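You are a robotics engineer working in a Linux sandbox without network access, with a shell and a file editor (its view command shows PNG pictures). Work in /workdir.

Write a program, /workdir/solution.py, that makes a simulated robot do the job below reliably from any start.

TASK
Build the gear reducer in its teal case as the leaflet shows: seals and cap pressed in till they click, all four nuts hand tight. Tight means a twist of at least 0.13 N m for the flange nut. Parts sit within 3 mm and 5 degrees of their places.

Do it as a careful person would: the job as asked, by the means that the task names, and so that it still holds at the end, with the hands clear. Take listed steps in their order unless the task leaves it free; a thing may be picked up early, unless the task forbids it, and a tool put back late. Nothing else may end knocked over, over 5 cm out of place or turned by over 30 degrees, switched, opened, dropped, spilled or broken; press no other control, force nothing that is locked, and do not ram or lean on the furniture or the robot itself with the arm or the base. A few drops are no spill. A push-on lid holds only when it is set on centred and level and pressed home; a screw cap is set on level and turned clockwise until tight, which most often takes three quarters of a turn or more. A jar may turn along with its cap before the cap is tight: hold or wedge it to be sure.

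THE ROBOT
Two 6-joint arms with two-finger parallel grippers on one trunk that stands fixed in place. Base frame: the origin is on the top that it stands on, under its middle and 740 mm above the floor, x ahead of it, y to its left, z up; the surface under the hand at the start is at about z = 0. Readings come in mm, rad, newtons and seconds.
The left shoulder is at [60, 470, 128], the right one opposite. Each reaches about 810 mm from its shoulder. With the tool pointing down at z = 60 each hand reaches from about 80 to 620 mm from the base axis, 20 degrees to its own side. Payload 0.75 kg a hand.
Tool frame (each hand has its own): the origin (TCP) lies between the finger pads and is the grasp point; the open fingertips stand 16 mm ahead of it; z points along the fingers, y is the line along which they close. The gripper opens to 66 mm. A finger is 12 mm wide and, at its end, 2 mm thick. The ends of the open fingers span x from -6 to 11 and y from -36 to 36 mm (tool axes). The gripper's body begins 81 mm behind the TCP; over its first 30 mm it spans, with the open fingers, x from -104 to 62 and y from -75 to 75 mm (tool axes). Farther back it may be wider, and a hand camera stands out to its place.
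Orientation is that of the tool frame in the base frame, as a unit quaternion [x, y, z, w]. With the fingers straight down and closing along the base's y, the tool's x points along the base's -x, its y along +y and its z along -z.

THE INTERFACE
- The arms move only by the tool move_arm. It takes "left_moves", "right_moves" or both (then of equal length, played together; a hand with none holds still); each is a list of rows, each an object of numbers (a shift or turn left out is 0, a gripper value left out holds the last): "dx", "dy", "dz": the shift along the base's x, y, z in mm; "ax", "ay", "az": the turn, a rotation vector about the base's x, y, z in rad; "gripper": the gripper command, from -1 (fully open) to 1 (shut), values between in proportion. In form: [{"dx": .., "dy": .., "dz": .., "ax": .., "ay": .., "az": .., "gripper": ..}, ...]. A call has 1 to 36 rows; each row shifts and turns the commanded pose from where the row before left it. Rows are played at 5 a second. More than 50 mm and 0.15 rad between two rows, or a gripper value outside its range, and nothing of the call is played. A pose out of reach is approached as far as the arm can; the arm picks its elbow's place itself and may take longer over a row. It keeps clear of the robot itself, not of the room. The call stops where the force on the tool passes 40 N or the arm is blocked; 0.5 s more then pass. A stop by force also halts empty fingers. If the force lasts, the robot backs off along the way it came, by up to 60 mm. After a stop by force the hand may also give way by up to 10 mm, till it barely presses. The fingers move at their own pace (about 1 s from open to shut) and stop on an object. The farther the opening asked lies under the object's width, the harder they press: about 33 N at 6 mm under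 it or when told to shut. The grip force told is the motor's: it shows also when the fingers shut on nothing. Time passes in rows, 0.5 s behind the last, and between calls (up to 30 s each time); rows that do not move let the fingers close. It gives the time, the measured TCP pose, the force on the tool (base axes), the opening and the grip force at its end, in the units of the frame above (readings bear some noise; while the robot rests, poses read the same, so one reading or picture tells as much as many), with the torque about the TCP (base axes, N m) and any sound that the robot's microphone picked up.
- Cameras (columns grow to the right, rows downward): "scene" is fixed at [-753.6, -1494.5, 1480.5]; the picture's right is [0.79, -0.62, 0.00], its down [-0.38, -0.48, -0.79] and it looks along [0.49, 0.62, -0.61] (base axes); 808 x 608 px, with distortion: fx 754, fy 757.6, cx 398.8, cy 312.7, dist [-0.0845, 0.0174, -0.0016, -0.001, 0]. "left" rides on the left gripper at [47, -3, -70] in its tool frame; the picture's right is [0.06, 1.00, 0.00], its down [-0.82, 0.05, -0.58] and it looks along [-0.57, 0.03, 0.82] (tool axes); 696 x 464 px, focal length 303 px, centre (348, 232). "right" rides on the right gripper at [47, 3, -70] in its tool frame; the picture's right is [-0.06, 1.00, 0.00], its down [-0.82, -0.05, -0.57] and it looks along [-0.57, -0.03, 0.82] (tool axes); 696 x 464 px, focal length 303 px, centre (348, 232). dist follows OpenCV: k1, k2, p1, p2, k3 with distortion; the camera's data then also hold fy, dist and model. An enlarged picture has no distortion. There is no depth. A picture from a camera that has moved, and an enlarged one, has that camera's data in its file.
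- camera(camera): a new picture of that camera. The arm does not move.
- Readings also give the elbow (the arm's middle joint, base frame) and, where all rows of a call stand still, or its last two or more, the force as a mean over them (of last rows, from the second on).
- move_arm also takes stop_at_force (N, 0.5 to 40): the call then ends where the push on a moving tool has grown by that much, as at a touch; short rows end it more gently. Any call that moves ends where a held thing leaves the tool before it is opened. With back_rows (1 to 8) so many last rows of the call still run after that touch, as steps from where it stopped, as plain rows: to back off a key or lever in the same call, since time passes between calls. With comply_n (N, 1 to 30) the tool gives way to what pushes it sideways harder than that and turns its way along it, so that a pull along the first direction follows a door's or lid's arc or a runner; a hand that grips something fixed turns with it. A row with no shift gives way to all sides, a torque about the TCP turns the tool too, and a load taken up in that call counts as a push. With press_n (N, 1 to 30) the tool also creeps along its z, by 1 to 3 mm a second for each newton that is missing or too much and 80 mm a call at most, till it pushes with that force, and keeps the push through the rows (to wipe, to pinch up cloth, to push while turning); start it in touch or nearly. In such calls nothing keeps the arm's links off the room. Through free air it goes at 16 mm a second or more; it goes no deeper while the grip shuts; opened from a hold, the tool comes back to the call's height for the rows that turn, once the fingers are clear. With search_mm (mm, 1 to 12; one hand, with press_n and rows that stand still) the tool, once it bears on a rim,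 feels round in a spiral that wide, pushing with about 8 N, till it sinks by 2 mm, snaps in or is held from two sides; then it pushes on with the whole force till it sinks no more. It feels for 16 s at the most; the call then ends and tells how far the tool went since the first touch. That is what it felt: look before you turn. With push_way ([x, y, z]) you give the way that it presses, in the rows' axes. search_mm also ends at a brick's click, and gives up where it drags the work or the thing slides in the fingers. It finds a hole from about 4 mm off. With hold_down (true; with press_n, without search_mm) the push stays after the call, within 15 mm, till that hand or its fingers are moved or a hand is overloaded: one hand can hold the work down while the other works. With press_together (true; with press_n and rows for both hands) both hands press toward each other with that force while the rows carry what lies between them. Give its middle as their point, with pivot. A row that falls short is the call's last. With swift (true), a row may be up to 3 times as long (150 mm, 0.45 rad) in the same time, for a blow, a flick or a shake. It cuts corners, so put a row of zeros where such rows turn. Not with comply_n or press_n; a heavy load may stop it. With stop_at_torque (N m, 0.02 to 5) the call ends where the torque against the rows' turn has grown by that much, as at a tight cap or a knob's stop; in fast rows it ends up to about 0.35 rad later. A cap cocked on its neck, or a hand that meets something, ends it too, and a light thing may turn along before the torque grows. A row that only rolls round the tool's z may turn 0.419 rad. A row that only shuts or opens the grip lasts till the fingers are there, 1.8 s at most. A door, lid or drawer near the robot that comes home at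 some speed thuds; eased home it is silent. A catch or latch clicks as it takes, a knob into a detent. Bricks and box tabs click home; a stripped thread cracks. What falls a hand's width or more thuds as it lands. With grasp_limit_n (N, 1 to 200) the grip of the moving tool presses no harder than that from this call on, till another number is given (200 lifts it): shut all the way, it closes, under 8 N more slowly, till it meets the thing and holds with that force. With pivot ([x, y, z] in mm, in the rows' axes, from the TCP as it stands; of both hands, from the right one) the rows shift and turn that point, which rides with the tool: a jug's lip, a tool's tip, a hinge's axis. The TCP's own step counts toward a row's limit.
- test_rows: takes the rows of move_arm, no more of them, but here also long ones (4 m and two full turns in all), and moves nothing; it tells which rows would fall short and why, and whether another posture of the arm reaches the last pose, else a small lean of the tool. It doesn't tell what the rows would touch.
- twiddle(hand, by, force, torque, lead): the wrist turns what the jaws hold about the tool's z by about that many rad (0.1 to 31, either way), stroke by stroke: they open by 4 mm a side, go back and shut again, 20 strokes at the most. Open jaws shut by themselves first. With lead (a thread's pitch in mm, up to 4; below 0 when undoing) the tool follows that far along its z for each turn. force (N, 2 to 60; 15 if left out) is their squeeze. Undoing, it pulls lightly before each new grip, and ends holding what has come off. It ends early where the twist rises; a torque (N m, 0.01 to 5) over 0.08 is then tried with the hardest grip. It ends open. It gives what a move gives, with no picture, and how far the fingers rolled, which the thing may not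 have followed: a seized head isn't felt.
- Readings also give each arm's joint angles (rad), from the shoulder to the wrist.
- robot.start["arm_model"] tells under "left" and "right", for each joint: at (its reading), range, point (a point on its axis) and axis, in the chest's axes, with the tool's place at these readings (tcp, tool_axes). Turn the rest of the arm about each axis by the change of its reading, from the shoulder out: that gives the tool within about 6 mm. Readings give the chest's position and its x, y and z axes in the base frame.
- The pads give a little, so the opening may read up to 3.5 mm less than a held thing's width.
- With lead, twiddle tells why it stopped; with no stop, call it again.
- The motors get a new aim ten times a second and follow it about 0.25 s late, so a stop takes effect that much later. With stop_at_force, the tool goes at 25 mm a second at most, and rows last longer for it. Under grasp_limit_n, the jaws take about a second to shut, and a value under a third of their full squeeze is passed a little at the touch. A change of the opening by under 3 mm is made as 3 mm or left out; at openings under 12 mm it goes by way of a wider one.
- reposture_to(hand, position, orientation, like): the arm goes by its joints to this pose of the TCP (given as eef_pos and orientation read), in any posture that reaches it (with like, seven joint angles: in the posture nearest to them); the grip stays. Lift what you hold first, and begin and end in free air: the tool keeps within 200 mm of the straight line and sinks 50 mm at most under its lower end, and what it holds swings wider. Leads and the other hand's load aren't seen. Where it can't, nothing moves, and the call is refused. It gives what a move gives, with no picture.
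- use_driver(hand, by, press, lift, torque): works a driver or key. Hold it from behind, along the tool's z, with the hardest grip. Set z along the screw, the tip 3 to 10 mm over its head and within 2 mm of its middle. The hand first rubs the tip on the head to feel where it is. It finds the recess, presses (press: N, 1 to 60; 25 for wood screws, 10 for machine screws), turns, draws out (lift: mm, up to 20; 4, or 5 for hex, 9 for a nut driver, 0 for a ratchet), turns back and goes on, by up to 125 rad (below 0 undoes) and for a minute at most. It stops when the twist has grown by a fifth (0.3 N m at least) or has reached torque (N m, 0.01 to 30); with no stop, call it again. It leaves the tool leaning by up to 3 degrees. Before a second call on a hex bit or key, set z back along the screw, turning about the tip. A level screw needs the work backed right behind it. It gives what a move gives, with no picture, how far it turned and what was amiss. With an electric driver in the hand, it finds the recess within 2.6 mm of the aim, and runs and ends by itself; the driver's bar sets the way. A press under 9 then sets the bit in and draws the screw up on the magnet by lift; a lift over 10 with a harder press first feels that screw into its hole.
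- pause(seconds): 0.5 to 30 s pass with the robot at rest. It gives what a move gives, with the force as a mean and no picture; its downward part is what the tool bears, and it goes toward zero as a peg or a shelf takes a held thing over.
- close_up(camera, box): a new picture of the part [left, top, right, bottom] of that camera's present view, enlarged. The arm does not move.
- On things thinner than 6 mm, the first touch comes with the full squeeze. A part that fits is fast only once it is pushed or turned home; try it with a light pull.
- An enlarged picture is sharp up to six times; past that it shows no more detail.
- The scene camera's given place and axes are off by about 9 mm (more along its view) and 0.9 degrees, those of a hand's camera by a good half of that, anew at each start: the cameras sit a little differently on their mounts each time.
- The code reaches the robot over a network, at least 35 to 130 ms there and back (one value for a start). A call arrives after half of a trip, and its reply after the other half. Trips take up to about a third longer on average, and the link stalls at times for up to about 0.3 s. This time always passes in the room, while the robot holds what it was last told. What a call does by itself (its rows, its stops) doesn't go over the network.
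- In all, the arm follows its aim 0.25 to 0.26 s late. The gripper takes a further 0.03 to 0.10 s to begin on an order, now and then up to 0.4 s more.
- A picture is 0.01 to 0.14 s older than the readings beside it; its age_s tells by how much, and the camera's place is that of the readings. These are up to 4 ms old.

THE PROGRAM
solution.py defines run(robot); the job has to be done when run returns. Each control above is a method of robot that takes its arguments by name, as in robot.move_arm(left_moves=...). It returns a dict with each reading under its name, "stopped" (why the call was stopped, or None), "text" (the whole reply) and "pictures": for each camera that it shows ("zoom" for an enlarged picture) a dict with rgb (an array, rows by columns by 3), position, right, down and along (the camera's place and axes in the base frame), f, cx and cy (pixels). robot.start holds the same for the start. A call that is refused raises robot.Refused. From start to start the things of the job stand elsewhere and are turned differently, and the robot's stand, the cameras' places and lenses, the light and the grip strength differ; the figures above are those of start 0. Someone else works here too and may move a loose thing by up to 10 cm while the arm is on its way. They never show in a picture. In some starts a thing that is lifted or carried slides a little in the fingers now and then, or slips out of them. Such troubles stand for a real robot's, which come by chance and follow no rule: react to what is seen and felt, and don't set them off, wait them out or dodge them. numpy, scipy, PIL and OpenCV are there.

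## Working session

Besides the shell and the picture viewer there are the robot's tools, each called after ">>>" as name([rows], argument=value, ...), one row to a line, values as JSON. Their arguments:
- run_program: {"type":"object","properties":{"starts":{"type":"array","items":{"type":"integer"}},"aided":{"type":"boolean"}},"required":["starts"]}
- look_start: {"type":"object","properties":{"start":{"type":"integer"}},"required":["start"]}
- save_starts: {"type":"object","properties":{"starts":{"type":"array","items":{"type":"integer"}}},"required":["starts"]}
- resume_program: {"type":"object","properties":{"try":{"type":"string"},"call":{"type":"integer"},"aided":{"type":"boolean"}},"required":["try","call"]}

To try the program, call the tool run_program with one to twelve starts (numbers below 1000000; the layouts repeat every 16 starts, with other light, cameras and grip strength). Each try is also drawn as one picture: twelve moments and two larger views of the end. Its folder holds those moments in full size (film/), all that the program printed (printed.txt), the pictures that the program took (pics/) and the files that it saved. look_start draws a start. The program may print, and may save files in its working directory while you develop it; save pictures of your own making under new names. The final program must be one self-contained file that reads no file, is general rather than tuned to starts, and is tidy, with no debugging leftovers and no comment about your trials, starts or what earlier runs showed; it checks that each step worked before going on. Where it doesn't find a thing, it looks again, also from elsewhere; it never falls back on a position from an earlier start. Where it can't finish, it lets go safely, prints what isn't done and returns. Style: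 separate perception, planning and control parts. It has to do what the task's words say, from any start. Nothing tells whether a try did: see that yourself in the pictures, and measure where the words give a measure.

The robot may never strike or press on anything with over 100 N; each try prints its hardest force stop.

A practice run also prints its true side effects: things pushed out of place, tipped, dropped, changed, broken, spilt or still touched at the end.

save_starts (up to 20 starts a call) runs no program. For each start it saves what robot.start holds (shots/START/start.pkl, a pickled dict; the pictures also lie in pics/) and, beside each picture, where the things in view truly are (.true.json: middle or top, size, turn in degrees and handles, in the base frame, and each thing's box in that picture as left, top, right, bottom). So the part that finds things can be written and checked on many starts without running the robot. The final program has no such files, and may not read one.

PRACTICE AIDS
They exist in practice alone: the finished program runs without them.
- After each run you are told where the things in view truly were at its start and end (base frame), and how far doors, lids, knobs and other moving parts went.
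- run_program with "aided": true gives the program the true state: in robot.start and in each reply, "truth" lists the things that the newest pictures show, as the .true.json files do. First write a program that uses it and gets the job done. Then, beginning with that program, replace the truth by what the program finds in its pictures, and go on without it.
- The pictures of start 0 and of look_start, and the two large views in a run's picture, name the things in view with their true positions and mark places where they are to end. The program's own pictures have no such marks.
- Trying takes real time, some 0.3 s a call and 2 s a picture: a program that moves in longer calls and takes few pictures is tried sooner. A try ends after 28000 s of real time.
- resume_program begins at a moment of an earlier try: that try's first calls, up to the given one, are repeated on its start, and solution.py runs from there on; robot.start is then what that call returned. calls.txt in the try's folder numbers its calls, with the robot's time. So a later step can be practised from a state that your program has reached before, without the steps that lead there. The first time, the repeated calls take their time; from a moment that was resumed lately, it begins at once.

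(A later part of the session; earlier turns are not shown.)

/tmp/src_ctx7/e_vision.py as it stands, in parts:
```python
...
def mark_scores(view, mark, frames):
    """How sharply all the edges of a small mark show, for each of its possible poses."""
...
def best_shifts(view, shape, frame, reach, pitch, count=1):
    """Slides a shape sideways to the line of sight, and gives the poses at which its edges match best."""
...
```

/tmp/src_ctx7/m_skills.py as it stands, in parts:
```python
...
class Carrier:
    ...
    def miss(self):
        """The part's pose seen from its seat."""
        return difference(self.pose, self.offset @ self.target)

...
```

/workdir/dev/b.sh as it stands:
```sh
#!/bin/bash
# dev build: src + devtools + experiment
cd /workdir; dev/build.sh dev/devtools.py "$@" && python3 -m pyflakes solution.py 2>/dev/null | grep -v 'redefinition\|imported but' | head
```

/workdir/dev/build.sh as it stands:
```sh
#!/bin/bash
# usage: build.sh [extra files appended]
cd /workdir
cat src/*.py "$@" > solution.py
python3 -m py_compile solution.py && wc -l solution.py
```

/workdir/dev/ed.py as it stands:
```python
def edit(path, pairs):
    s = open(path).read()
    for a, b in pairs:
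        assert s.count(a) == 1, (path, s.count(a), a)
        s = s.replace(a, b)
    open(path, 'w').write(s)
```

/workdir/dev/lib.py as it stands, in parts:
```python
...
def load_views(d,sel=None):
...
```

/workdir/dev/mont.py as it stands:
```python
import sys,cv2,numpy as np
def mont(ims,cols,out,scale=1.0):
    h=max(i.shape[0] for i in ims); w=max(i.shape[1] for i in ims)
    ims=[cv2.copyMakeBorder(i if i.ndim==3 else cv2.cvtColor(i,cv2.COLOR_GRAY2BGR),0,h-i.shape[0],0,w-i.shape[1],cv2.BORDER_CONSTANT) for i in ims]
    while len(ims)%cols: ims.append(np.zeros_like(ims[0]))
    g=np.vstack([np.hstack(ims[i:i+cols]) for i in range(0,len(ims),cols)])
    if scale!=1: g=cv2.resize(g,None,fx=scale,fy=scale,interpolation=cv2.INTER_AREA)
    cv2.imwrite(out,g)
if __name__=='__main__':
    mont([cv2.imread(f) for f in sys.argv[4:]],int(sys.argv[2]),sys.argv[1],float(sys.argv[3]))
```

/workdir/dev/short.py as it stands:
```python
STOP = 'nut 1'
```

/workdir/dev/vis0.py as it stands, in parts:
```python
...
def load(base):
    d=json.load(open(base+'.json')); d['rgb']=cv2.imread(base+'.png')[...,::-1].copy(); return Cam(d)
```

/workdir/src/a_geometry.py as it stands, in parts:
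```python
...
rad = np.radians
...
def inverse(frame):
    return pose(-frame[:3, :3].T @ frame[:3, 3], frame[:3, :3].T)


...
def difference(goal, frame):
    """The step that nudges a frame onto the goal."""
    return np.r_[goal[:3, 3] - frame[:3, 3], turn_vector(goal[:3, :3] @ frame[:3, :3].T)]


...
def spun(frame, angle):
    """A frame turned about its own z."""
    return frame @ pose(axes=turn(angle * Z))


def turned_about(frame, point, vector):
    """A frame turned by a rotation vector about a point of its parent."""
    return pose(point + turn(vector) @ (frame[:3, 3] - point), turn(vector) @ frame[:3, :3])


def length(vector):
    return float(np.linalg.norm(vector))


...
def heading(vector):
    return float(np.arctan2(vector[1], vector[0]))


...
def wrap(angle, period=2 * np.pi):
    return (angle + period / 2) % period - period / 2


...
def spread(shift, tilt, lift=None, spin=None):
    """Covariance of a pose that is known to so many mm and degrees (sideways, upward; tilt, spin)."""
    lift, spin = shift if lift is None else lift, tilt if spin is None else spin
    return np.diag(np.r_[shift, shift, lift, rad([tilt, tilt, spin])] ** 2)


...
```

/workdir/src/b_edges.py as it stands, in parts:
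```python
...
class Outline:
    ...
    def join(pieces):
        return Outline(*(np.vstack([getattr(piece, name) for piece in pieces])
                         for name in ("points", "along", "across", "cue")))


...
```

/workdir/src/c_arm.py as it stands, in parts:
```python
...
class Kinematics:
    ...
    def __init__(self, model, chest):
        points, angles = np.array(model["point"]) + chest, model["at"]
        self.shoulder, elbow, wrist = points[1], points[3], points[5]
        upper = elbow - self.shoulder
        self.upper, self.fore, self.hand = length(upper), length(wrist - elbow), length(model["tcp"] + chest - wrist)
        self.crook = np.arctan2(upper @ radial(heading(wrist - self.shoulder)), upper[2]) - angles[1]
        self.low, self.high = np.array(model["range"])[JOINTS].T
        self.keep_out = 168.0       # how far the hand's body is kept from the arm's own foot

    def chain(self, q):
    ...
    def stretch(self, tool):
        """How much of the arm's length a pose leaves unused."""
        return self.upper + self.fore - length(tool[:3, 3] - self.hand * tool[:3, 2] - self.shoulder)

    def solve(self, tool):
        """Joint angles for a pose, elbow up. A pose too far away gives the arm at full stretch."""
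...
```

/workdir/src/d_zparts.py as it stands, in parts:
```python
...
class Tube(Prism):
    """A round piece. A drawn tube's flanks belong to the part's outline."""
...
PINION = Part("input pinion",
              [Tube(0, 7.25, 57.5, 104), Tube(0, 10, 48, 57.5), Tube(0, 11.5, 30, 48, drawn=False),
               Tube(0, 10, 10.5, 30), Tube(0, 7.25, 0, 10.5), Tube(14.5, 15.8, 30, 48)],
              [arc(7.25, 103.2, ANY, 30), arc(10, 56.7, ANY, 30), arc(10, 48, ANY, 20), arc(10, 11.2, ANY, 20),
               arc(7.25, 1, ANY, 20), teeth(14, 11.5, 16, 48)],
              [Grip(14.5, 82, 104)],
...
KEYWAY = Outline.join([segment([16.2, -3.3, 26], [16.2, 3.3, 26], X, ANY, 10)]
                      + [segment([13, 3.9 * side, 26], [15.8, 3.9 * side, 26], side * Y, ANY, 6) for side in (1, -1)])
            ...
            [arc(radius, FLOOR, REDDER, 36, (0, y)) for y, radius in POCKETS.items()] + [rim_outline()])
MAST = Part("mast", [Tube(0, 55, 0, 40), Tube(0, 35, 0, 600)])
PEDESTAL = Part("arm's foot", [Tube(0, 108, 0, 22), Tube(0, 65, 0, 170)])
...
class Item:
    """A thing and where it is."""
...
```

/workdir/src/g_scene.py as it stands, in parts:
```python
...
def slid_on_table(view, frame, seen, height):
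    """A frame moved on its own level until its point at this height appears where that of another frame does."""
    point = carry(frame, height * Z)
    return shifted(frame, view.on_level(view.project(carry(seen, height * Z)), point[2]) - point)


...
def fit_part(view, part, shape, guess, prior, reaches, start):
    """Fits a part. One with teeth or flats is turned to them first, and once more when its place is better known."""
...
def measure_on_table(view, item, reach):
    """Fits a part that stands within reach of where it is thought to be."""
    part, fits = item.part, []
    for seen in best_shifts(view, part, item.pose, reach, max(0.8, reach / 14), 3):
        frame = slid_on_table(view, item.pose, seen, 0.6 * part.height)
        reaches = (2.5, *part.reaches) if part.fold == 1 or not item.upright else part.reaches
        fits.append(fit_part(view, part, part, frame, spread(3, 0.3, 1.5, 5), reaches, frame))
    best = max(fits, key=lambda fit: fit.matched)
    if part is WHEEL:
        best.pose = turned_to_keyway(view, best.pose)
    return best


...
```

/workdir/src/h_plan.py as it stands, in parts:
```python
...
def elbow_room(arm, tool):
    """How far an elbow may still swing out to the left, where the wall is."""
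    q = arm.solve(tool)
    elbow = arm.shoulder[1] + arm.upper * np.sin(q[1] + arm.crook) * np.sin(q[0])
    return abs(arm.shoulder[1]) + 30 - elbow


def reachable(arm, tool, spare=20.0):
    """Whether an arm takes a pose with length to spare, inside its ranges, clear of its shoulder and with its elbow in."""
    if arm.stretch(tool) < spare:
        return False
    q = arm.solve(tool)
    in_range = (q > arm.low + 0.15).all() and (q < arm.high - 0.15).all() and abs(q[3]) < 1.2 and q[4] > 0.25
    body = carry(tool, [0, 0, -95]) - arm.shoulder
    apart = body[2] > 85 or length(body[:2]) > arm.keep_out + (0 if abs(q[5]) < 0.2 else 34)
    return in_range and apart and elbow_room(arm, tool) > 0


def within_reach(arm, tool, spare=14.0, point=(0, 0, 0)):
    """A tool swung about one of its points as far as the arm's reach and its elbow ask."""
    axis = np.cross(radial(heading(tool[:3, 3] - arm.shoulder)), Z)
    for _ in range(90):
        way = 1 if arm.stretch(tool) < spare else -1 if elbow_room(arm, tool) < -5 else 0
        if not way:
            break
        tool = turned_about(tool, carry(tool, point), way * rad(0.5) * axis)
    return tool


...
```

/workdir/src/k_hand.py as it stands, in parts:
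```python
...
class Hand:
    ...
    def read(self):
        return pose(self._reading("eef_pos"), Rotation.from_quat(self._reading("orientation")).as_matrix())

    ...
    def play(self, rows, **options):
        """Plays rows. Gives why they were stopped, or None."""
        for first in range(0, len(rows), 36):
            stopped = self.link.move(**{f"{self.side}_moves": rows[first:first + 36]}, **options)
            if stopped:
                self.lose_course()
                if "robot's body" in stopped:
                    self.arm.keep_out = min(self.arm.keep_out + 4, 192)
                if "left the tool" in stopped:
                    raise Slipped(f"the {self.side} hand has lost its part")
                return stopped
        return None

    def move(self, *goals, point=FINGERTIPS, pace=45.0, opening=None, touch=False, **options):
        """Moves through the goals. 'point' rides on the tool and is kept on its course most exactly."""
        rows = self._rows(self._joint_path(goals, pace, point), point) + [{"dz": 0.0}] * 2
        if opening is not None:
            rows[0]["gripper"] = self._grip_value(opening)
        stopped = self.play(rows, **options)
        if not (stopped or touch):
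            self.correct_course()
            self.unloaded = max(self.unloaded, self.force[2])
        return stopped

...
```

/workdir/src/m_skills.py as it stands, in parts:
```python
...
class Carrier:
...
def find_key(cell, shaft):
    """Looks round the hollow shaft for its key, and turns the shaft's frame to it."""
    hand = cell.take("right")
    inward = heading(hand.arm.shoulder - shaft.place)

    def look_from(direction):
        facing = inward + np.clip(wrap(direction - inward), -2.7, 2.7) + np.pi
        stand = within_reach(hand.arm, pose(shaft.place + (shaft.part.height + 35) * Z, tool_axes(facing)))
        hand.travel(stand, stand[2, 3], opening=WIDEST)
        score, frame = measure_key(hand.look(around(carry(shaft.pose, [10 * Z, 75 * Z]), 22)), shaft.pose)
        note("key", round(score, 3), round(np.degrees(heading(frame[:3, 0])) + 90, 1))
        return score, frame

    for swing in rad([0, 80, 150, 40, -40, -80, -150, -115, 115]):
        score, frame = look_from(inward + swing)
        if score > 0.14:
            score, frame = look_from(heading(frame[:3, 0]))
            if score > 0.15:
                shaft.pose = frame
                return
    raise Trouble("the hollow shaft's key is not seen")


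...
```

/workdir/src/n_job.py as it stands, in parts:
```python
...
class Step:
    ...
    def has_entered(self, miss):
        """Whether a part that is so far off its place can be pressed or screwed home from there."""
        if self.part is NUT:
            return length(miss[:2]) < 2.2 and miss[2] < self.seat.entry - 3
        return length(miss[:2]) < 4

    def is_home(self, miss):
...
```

```bash
cd /workdir; for d in runs/048* runs/045*; do echo $d $(grep "TRUTH hollow" $d/notes.txt | head -1 | sed 's/.*t0 y/y/') $(grep " key " $d/notes.txt | awk '{print $6"@"$7}'); done; rm -f pics/a.png; python dev/show.py 048_start46 111,112,145,146,114,113 3 0.8 raw
```

```text
runs/048_start36 y-157.0 z[18.0, 106.0] 0.076@267.3 0.081@82.2 0.083@161.3 0.072@-53.7 0.109@222.6 0.339@204.1 0.345@203.9
runs/048_start46 y77.0 z[18.0, 106.0] 0.073@262.0 0.388@76.6 0.294@74.7 0.071@260.6 0.127@86.4 0.377@92.7 0.357@93.1
runs/048_start47 y-144.0 z[18.0, 106.0] 0.08@264.1 0.081@82.8 0.059@158.0 0.075@-53.9 0.096@223.8 0.363@216.5 0.319@216.7
runs/048_start48 y-116.0 z[18.0, 106.0] 0.114@267.5 0.097@79.5 0.056@159.6 0.071@-53.8 0.27@244.4 0.342@244.3
runs/048_start49 y109.0 z[18.0, 106.0] 0.07@263.0 0.098@82.9 0.294@109.3 0.289@109.4
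runs/048_start50 y8.0 z[18.0, 106.0] 0.283@7.0 0.211@7.3
runs/048_start51 y-134.0 z[18.0, 106.0] 0.091@265.8 0.081@94.3 0.062@162.7 0.072@-51.0 0.309@225.8 0.352@226.0
runs/048_start53
runs/048_start54 y41.0 z[18.0, 106.0] 0.074@14.2 0.349@42.4 0.342@42.0
runs/048_start56 y-59.0 z[18.0, 106.0] 0.182@-58.5 0.216@-58.1
runs/045_start32 y-116.0 z[18.0, 106.0] 0.083@267.2 0.085@80.4 0.067@160.8 0.068@-52.0 0.26@244.1 0.315@244.4
runs/045_start33 y109.0 z[18.0, 106.0] 0.068@263.0 0.113@86.4 0.247@110.3 0.277@110.2
runs/045_start36
runs/045_start39 y117.0 z[18.0, 106.0] 0.072@262.5 0.129@92.2 0.238@117.0 0.29@116.4
runs/045_start43 y-39.0 z[18.0, 106.0] 0.266@-36.7 0.228@-36.8
runs/045_start44 y42.0 z[18.0, 106.0] 0.077@4.4 0.302@42.8 0.336@42.3
runs/045_start46 y77.0 z[18.0, 106.0] 0.076@262.5 0.369@76.7 0.28@75.8 0.073@260.1 0.36@75.3 0.302@76.0 0.072@-83.7 0.377@76.3 0.277@76.0
runs/045_start47
6
```

View /workdir/pics/a.png

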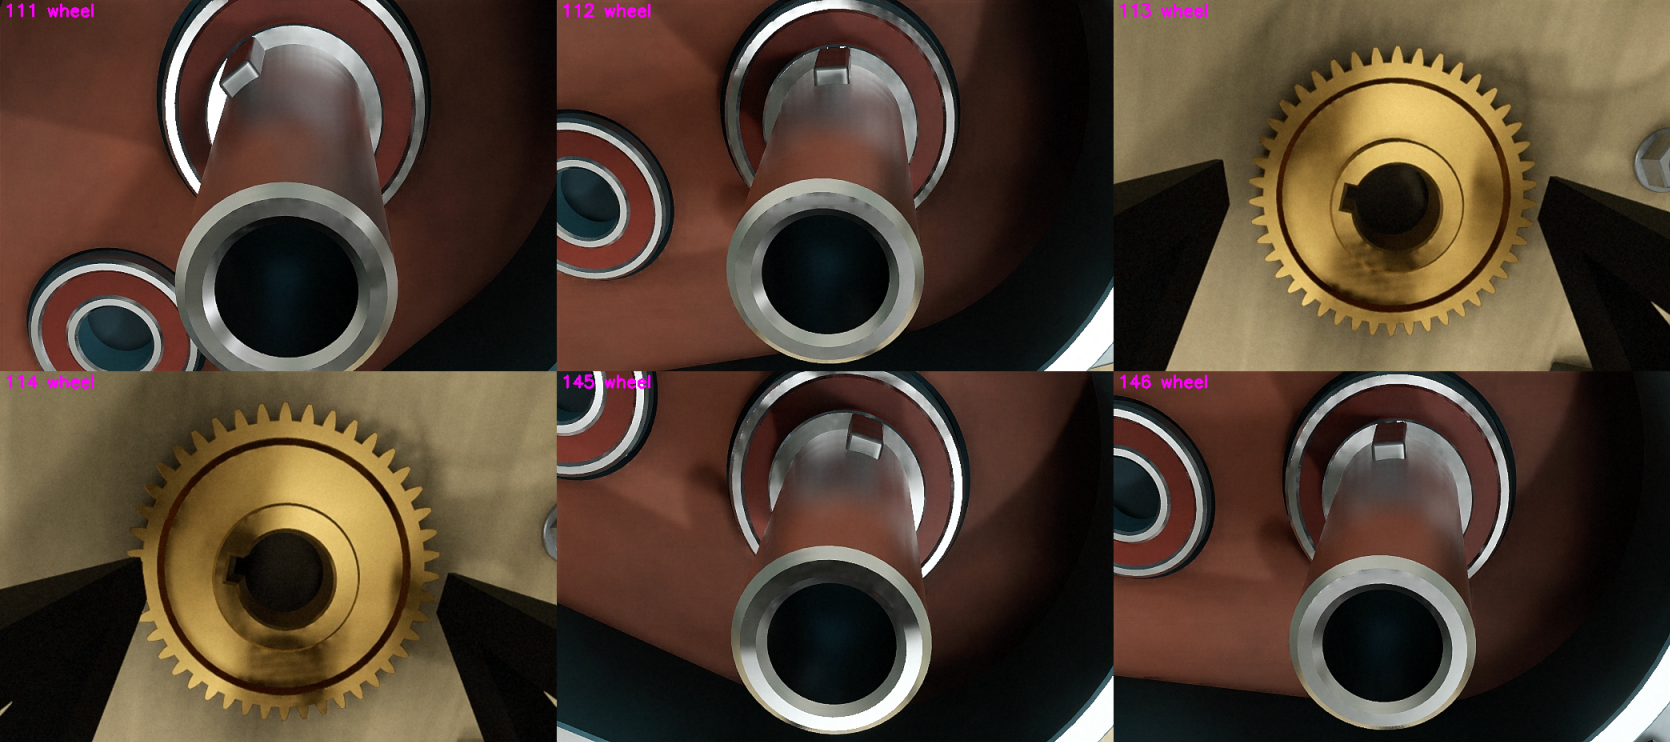

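```bash
cd /workdir; cat > dev/t_wk.py <<'E'
exec(open('/workdir/dev/lib.py').read())
for d in sys.argv[1:]:
    F={}
    with open(f'/workdir/runs/{d}/fits.pkl','rb') as f:
        while True:
            try: e=pickle.load(f)
            except EOFError: break
            if e[1]=='wheel' and (e[0] not in F or e[2]>F[e[0]][2]): F[e[0]]=e
    out=[]
    for v in load_views(d,lambda e:e['tag']=='wheel' and e['n'] in F and e['opening']>50):
        T=[t for t in v.e['truth'] or [] if t['name']=='bronze output wheel']
        if not T or F[v.e['n']][4][2,3]>10: continue
        P=F[v.e['n']][4]
        frames=[spun(P,k*2*np.pi/44) for k in range(44)]; s=mark_scores(v,KEYWAY,frames)
        fine=[spun(frames[s.argmax()],a) for a in rad(np.arange(-6,6.1,.5))]; sf=mark_scores(v,KEYWAY,fine)
        out.append('%d: %+.1f fine %+.1f (%.2f %.2f)'%(v.e['n'],np.degrees(wrap(heading(frames[s.argmax()][:3,0])-rad(T[0]['yaw']-90))),np.degrees(wrap(heading(fine[sf.argmax()][:3,0])-rad(T[0]['yaw']-90))),s.max(),s.max()/np.sort(s)[-2]))
    print(d,' | '.join(out))
E
python dev/t_wk.py $(cd runs; ls -d 048* 045* | grep -v '045_start36\|t53'); grep "in hand" runs/048_start46/notes.txt | sed -n '17,40p' | cut -c1-150
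```

```text
045_start32 114: -0.3 fine +0.7 (0.27 2.57) | 115: -0.2 fine -1.2 (0.29 2.63)
045_start33 85: +0.4 fine -0.6 (0.28 2.40) | 86: +0.4 fine -0.6 (0.23 2.08)
045_start39 88: +0.4 fine +0.4 (0.34 2.32) | 89: +0.3 fine -0.2 (0.30 2.19)
045_start43 92: +0.3 fine -0.2 (0.23 2.35) | 93: +0.3 fine -0.7 (0.24 2.08)
045_start44 84: +0.5 fine +1.0 (0.26 2.74) | 85: +0.5 fine +0.5 (0.32 3.02)
045_start46 84: +0.0 fine +0.0 (0.30 2.67) | 85: -0.0 fine -1.0 (0.24 2.09) | 93: -0.8 fine -1.3 (0.24 2.56) | 94: -0.9 fine -1.4 (0.20 2.04) | 102: -0.5 fine -1.5 (0.22 2.32) | 103: -0.6 fine -1.1 (0.16 1.54)
045_start47 
048_start36 91: +0.8 fine +1.8 (0.26 2.90) | 92: +0.8 fine -0.2 (0.22 3.07)
048_start46 113: +0.3 fine -0.2 (0.42 4.21) | 114: +0.3 fine +0.3 (0.16 1.59) | 147: +0.1 fine +0.1 (0.32 2.94) | 148: -0.0 fine -0.0 (0.20 1.86)
048_start47 96: +1.3 fine +2.3 (0.22 2.21) | 97: +1.2 fine +2.2 (0.33 3.60)
048_start48 89: -0.4 fine -1.9 (0.25 2.08) | 90: -0.4 fine -1.4 (0.32 2.54) | 91: -0.4 fine +0.6 (0.32 2.25)
048_start49 87: +0.5 fine +0.5 (0.36 3.27) | 88: +0.4 fine -0.6 (0.19 1.99)
048_start50 85: -0.7 fine -3.2 (0.09 1.19) | 86: -0.7 fine -1.7 (0.12 1.55) | 87: -0.7 fine -1.7 (0.10 1.54)
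048_start51 90: +0.1 fine +0.1 (0.18 2.67) | 91: +0.0 fine +0.0 (0.22 2.92)
048_start54 124: +0.6 fine +0.1 (0.24 2.42) | 125: +0.6 fine +1.1 (0.31 3.02)
048_start56 85: -0.5 fine -0.5 (0.30 2.22) | 86: -0.5 fine -0.5 (0.44 2.76)
 726  378 c283 p121 in hand 0.59 166 [-0.18  0.17 -0.09 -0.07 -0.36 -0.01] [-1.28  0.46  0.46 -0.07 -0.34 -0.22]
 744  387 c290 p122 in hand 0.6 169 [-0.17 -0.11 -0.1   0.29 -0.21  0.08] [-1.45  0.35  0.36  0.23 -0.55 -0.14]
 756  393 c295 p123 in hand 0.58 163 [ 0.6   0.07  0.28 -0.04  0.9   0.01] [-0.85  0.41  0.64  0.18  0.35 -0.12]
 765  398 c299 p124 in hand 0.59 168 [-0.34  0.09 -0.19  0.07 -0.66 -0.01] [-1.2   0.5   0.45  0.26 -0.31 -0.13]
 777  404 c305 p126 in hand 0.58 164 [-0.02 -0.05  0.15 -0.09  0.13  0.02] [-1.22  0.45  0.61  0.16 -0.17 -0.11]
 792  412 c311 p127 in hand 0.64 180 [-0.06 -0.1  -0.19 -0.07 -0.41 -0.1 ] [-1.28  0.35  0.41  0.09 -0.58 -0.21]
 814  425 c321 p128 in hand 0.6 170 [-0.37  0.14  0.11 -0.15 -0.53  0.13] [-1.65  0.49  0.52 -0.05 -1.11 -0.08]
 833  437 c330 p129 in hand 0.68 193 [-0.08 -0.23 -0.06  0.03 -0.49 -0.16] [-1.73  0.26  0.46 -0.02 -1.6  -0.23]
 859  451 c340 p130 in hand 0.57 161 [-0.19  0.05 -1.29  0.1  -1.43  0.02] [-1.92  0.31 -0.83  0.08 -3.03 -0.22]
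 872  458 c345 p131 in hand 0.56 156 [ 0.04 -0.06  0.69 -0.18  0.06 -0.08] [-1.88  0.25 -0.14 -0.1  -2.97 -0.29]
 887  467 c353 p133 in hand 0.56 159 [0.05 0.28 0.42 0.08 1.77 0.15] [-1.83  0.53  0.28 -0.01 -1.2  -0.14]
 897  472 c357 p134 in hand 0.59 166 [ 0.32 -0.17 -0.21  0.12  0.23  0.  ] [-1.51  0.36  0.07  0.11 -0.97 -0.14]
 907  478 c362 p135 in hand 0.62 174 [ 0.47 -0.08  0.15  0.17  1.38  0.02] [-1.04  0.28  0.22  0.28  0.41 -0.12]
 917  482 c366 p136 in hand 0.57 161 [-0.26 -0.07  0.02 -0.12 -1.19  0.02] [-1.3   0.21  0.24  0.17 -0.79 -0.1 ]
 933  490 c372 p137 in hand 0.54 151 [-0.51  0.17 -0.2   0.01 -0.3  -0.01] [-1.81  0.38  0.04  0.17 -1.09 -0.11]
 944  497 c377 p138 in hand 0.53 149 [ 0.04 -0.33 -0.31  0.37  0.47  0.5 ] [-1.77  0.04 -0.27  0.55 -0.61  0.39]
 963  506 c385 p140 in hand 0.68 193 [ 0.62  0.24  1.08 -0.57  0.24 -0.35] [-1.15  0.29  0.81 -0.02 -0.37  0.04]
 981  518 c389 p141 in hand 0.57 165 [ 2.53 -1.33  2.01  0.7   7.51 -1.77] [ 1.38 -1.04  2.82  0.67  7.15 -1.73]
 985  520 c391 p142 in hand 0.7 202 [ 0.21  0.1  -0.14  1.18  0.63  0.06] [ 1.58 -0.95  2.68  1.84  7.79 -1.6 ]
1022  561 c416 p149 in hand 0.68 192 [-0.02 -0.63  0.91  0.    0.02 -0.4 ] [-1.3  -0.71  0.42  0.31  0.11 -0.39]
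1029  568 c418 p150 in hand 0.7 199 [-0.03  0.91  0.26 -0.14  0.28  0.14] [-1.33  0.2   0.68  0.17  0.39 -0.24]
1033  570 c421 p152 in hand 0.73 207 [ 0.16 -0.13  0.14 -0.02  0.08  0.13] [-1.17  0.08  0.82  0.15  0.47 -0.11]
1066  608 c447 p158 in hand 0.76 71 [-0.31  0.1  -0.29 -0.07 -0.14 -0.02] [ 1.25  0.11  1.43 -0.17 -0.02  0.06]
1071  612 c449 p159 in hand 0.81 76 [ 0.06 -0.5  -0.    0.11 -0.04 -0.04] [ 1.32 -0.39  1.43 -0.06 -0.06  0.02]
```

```bash
cd /workdir; python - <<'E'
exec(open('/workdir/dev/ed.py').read())
edit('src/g_scene.py', [('''    for seen in best_shifts(view, part, item.pose, reach, max(0.8, reach / 14), 3):
        frame = slid_on_table(view, item.pose, seen, 0.6 * part.height)
        reaches = (2.5, *part.reaches) if part.fold == 1 or not item.upright else part.reaches
        fits.append(fit_part(view, part, part, frame, spread(3, 0.3, 1.5, 5), reaches, frame))
''','''    reaches = (2.5, *part.reaches) if part.fold == 1 or not item.upright else part.reaches
    for swing in [0] if item.upright else rad([0, 4, -4, 8, -8]):
        guess = turned_about(item.pose, item.middle, swing * Z)
        for seen in best_shifts(view, part, guess, reach, max(0.8, reach / 14), 1 if swing else 3):
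            frame = slid_on_table(view, guess, seen, 0.6 * part.height)
            fits.append(fit_part(view, part, part, frame, spread(3, 0.3, 1.5, 5), reaches, frame))
''')])
edit('src/c_arm.py', [('''        self.keep_out = 168.0       # how far the hand's body is kept from the arm's own foot
''','''        self.barred = []            # tool poses that the robot has refused to take
''')])
edit('src/h_plan.py', [('''    apart = body[2] > 85 or length(body[:2]) > arm.keep_out + (0 if abs(q[5]) < 0.2 else 34)
    return in_range and apart and elbow_room(arm, tool) > 0
''','''    apart = body[2] > 85 or length(body[:2]) > (168 if abs(q[5]) < 0.2 else 202)
    barred = any(length(difference(tool, other) / (25, 25, 70, 0.3, 0.3, 0.3)) < 1 for other in arm.barred)
    return in_range and apart and not barred and elbow_room(arm, tool) > 0
'''),
('''    """A tool swung about one of its points as far as the arm's reach and its elbow ask."""''',
 '''    """A tool swung about one of its points as far as the arm's reach, its wrist and its elbow ask."""'''),
('''        way = 1 if arm.stretch(tool) < spare else -1 if elbow_room(arm, tool) < -5 else 0
''','''        outward = arm.stretch(tool) < spare or arm.solve(tool)[4] > arm.high[4] - 0.12
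        way = 1 if outward else -1 if elbow_room(arm, tool) < -5 else 0
''')])
edit('src/k_hand.py', [('''                if "robot's body" in stopped:
                    self.arm.keep_out = min(self.arm.keep_out + 4, 192)
''',''),
('''        stopped = self.play(rows, **options)
        if not (stopped or touch):
''','''        stopped = self.play(rows, **options)
        if stopped and "robot's body" in stopped and length((goals[-1] - self.tool)[:3, 3]) > 3:
            self.arm.barred.append(goals[-1])
        if not (stopped or touch):
''')])
edit('src/d_zparts.py', [('[Tube(0, 55, 0, 40), Tube(0, 35, 0, 600)]','[Tube(0, 55, 0, 40), Tube(0, 50, 0, 600)]')])
edit('src/n_job.py', [('''        return length(miss[:2]) < 4
''','''        return length(miss[:2]) < 4 + 10 * length(miss[3:5])
''')])
edit('src/m_skills.py', [('''            score, frame = look_from(heading(frame[:3, 0]))
            if score > 0.15:
                shaft.pose = frame
                return
''','''            score, again = look_from(heading(frame[:3, 0]))
            change = heading((inverse(frame) @ again)[:3, 0])
            if score > 0.15 and abs(change) < rad(5):
                shaft.pose = spun(frame, change / 2)
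                return
''')])
E
cat > dev/t_ly.py <<'E'
exec(open('/workdir/dev/lib.py').read())
d='048_start54'
F={}
with open(f'/workdir/runs/{d}/fits.pkl','rb') as f:
    while True:
        try: e=pickle.load(f)
        except EOFError: break
        if e[1]=='input pinion' and (e[0] not in F or e[2]>F[e[0]][2]): F[e[0]]=e
for v in load_views(d,lambda e:e['n'] in (152,153,157,202,241)):
    t=time.time(); f=measure_on_table(v,Item(PINION,F[v.e['n']][4]),9); print(v.e['n'],F[v.e['n']][3],f.share,time.time()-t)
E
python dev/t_ly.py; cat dev/t_surv.py; grep -n "def spun" -A4 src/a_geometry.py
```

```text
152 0.49693251533742333 0.6242424242424243 1.282909870147705
153 0.610062893081761 0.7204968944099379 1.0135304927825928
157 0.32057416267942584 0.8309178743961353 0.9632744789123535
202 0.2985781990521327 0.8028846153846154 0.9631330966949463
241 0.319047619047619 0.7788461538461539 0.9589331150054932
exec(open('/workdir/dev/lib.py').read())
for s in sys.argv[1:]:
    d=s if '_' in s else '028_start'+s; C,V=sweep_views(d); I=true_items(d); t0=time.time(); o=[]
    B=Bench(C.case(),[Item(MAST, pose([-10, 0, 0])), Item(PEDESTAL, pose([60, 470, 0])), Item(PEDESTAL, pose([60, -470, 0]))])
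    wanted=[st.part for st in STEPS]
    take_stock(V,B,wanted,[a.shoulder for a in C.arms.values()])
    for p in SEARCH_ORDER:
        if sum(i.part is p for i in B.loose)<wanted.count(p): o.append('NO '+p.name)
    for it in B.loose:
        p=it.part
        c=carry(it.pose,p.height/2*Z)[:2]; near=min(I,key=lambda i:length(i.place[:2]-c)); e=length(near.place[:2]-c)
        if not(near.part is p and e<22) and not(p is NUT and it.why[1]>.6) or it.why[1]<.6 or not it.upright:
            o.append('%s %s%.2f/%.2f%s'%(p.name,'' if it.upright else 'T',*it.why,'*%d'%e if near.part is p and e<25 else '(%s)'%(near.part.name[:7] if e<25 else '%d,%d'%(*c,))))
    print(s,round(time.time()-t0),'; '.join(o),flush=True)
    pickle.dump(dict(case=B.case.pose,fx=[(i.part.name,i.pose) for i in B.fixtures],loose=[(i.part.name,i.pose) for i in B.loose],bare=B.bare_spots),open(f'/workdir/dev/bench_{s}.pkl','wb'))
65:def spun(frame, angle):
66-    """A frame turned about its own z."""
67-    return frame @ pose(axes=turn(angle * Z))
68-
69-
```

```bash
cd /workdir; (timeout 300 python dev/t_plan.py 27 17 > /tmp/p1.txt 2>&1 &) ; timeout 400 python dev/t_plan.py 22 > /tmp/p2.txt 2>&1; cat /tmp/p1.txt /tmp/p2.txt; dev/b.sh dev/short.py
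```

```text
== 27 [406. -10.]
small bea:l l0 m28 toll6 20s; !!NONE hollow shaft 0s; wheel:l l24 m22; nut:r RELAY[518. -34.]->[240. -20.] l16 m-20 r10 toll7 25s
== 22 [366.  -7.]
small bea:l l0 m26 toll6 13s; input pin:r RELAY[ 532. -261.]->[  54. -207.] l95 m-12 40s; input pin:r l55 m12 44s; gasket:l l12 m18
2789 solution.py
```

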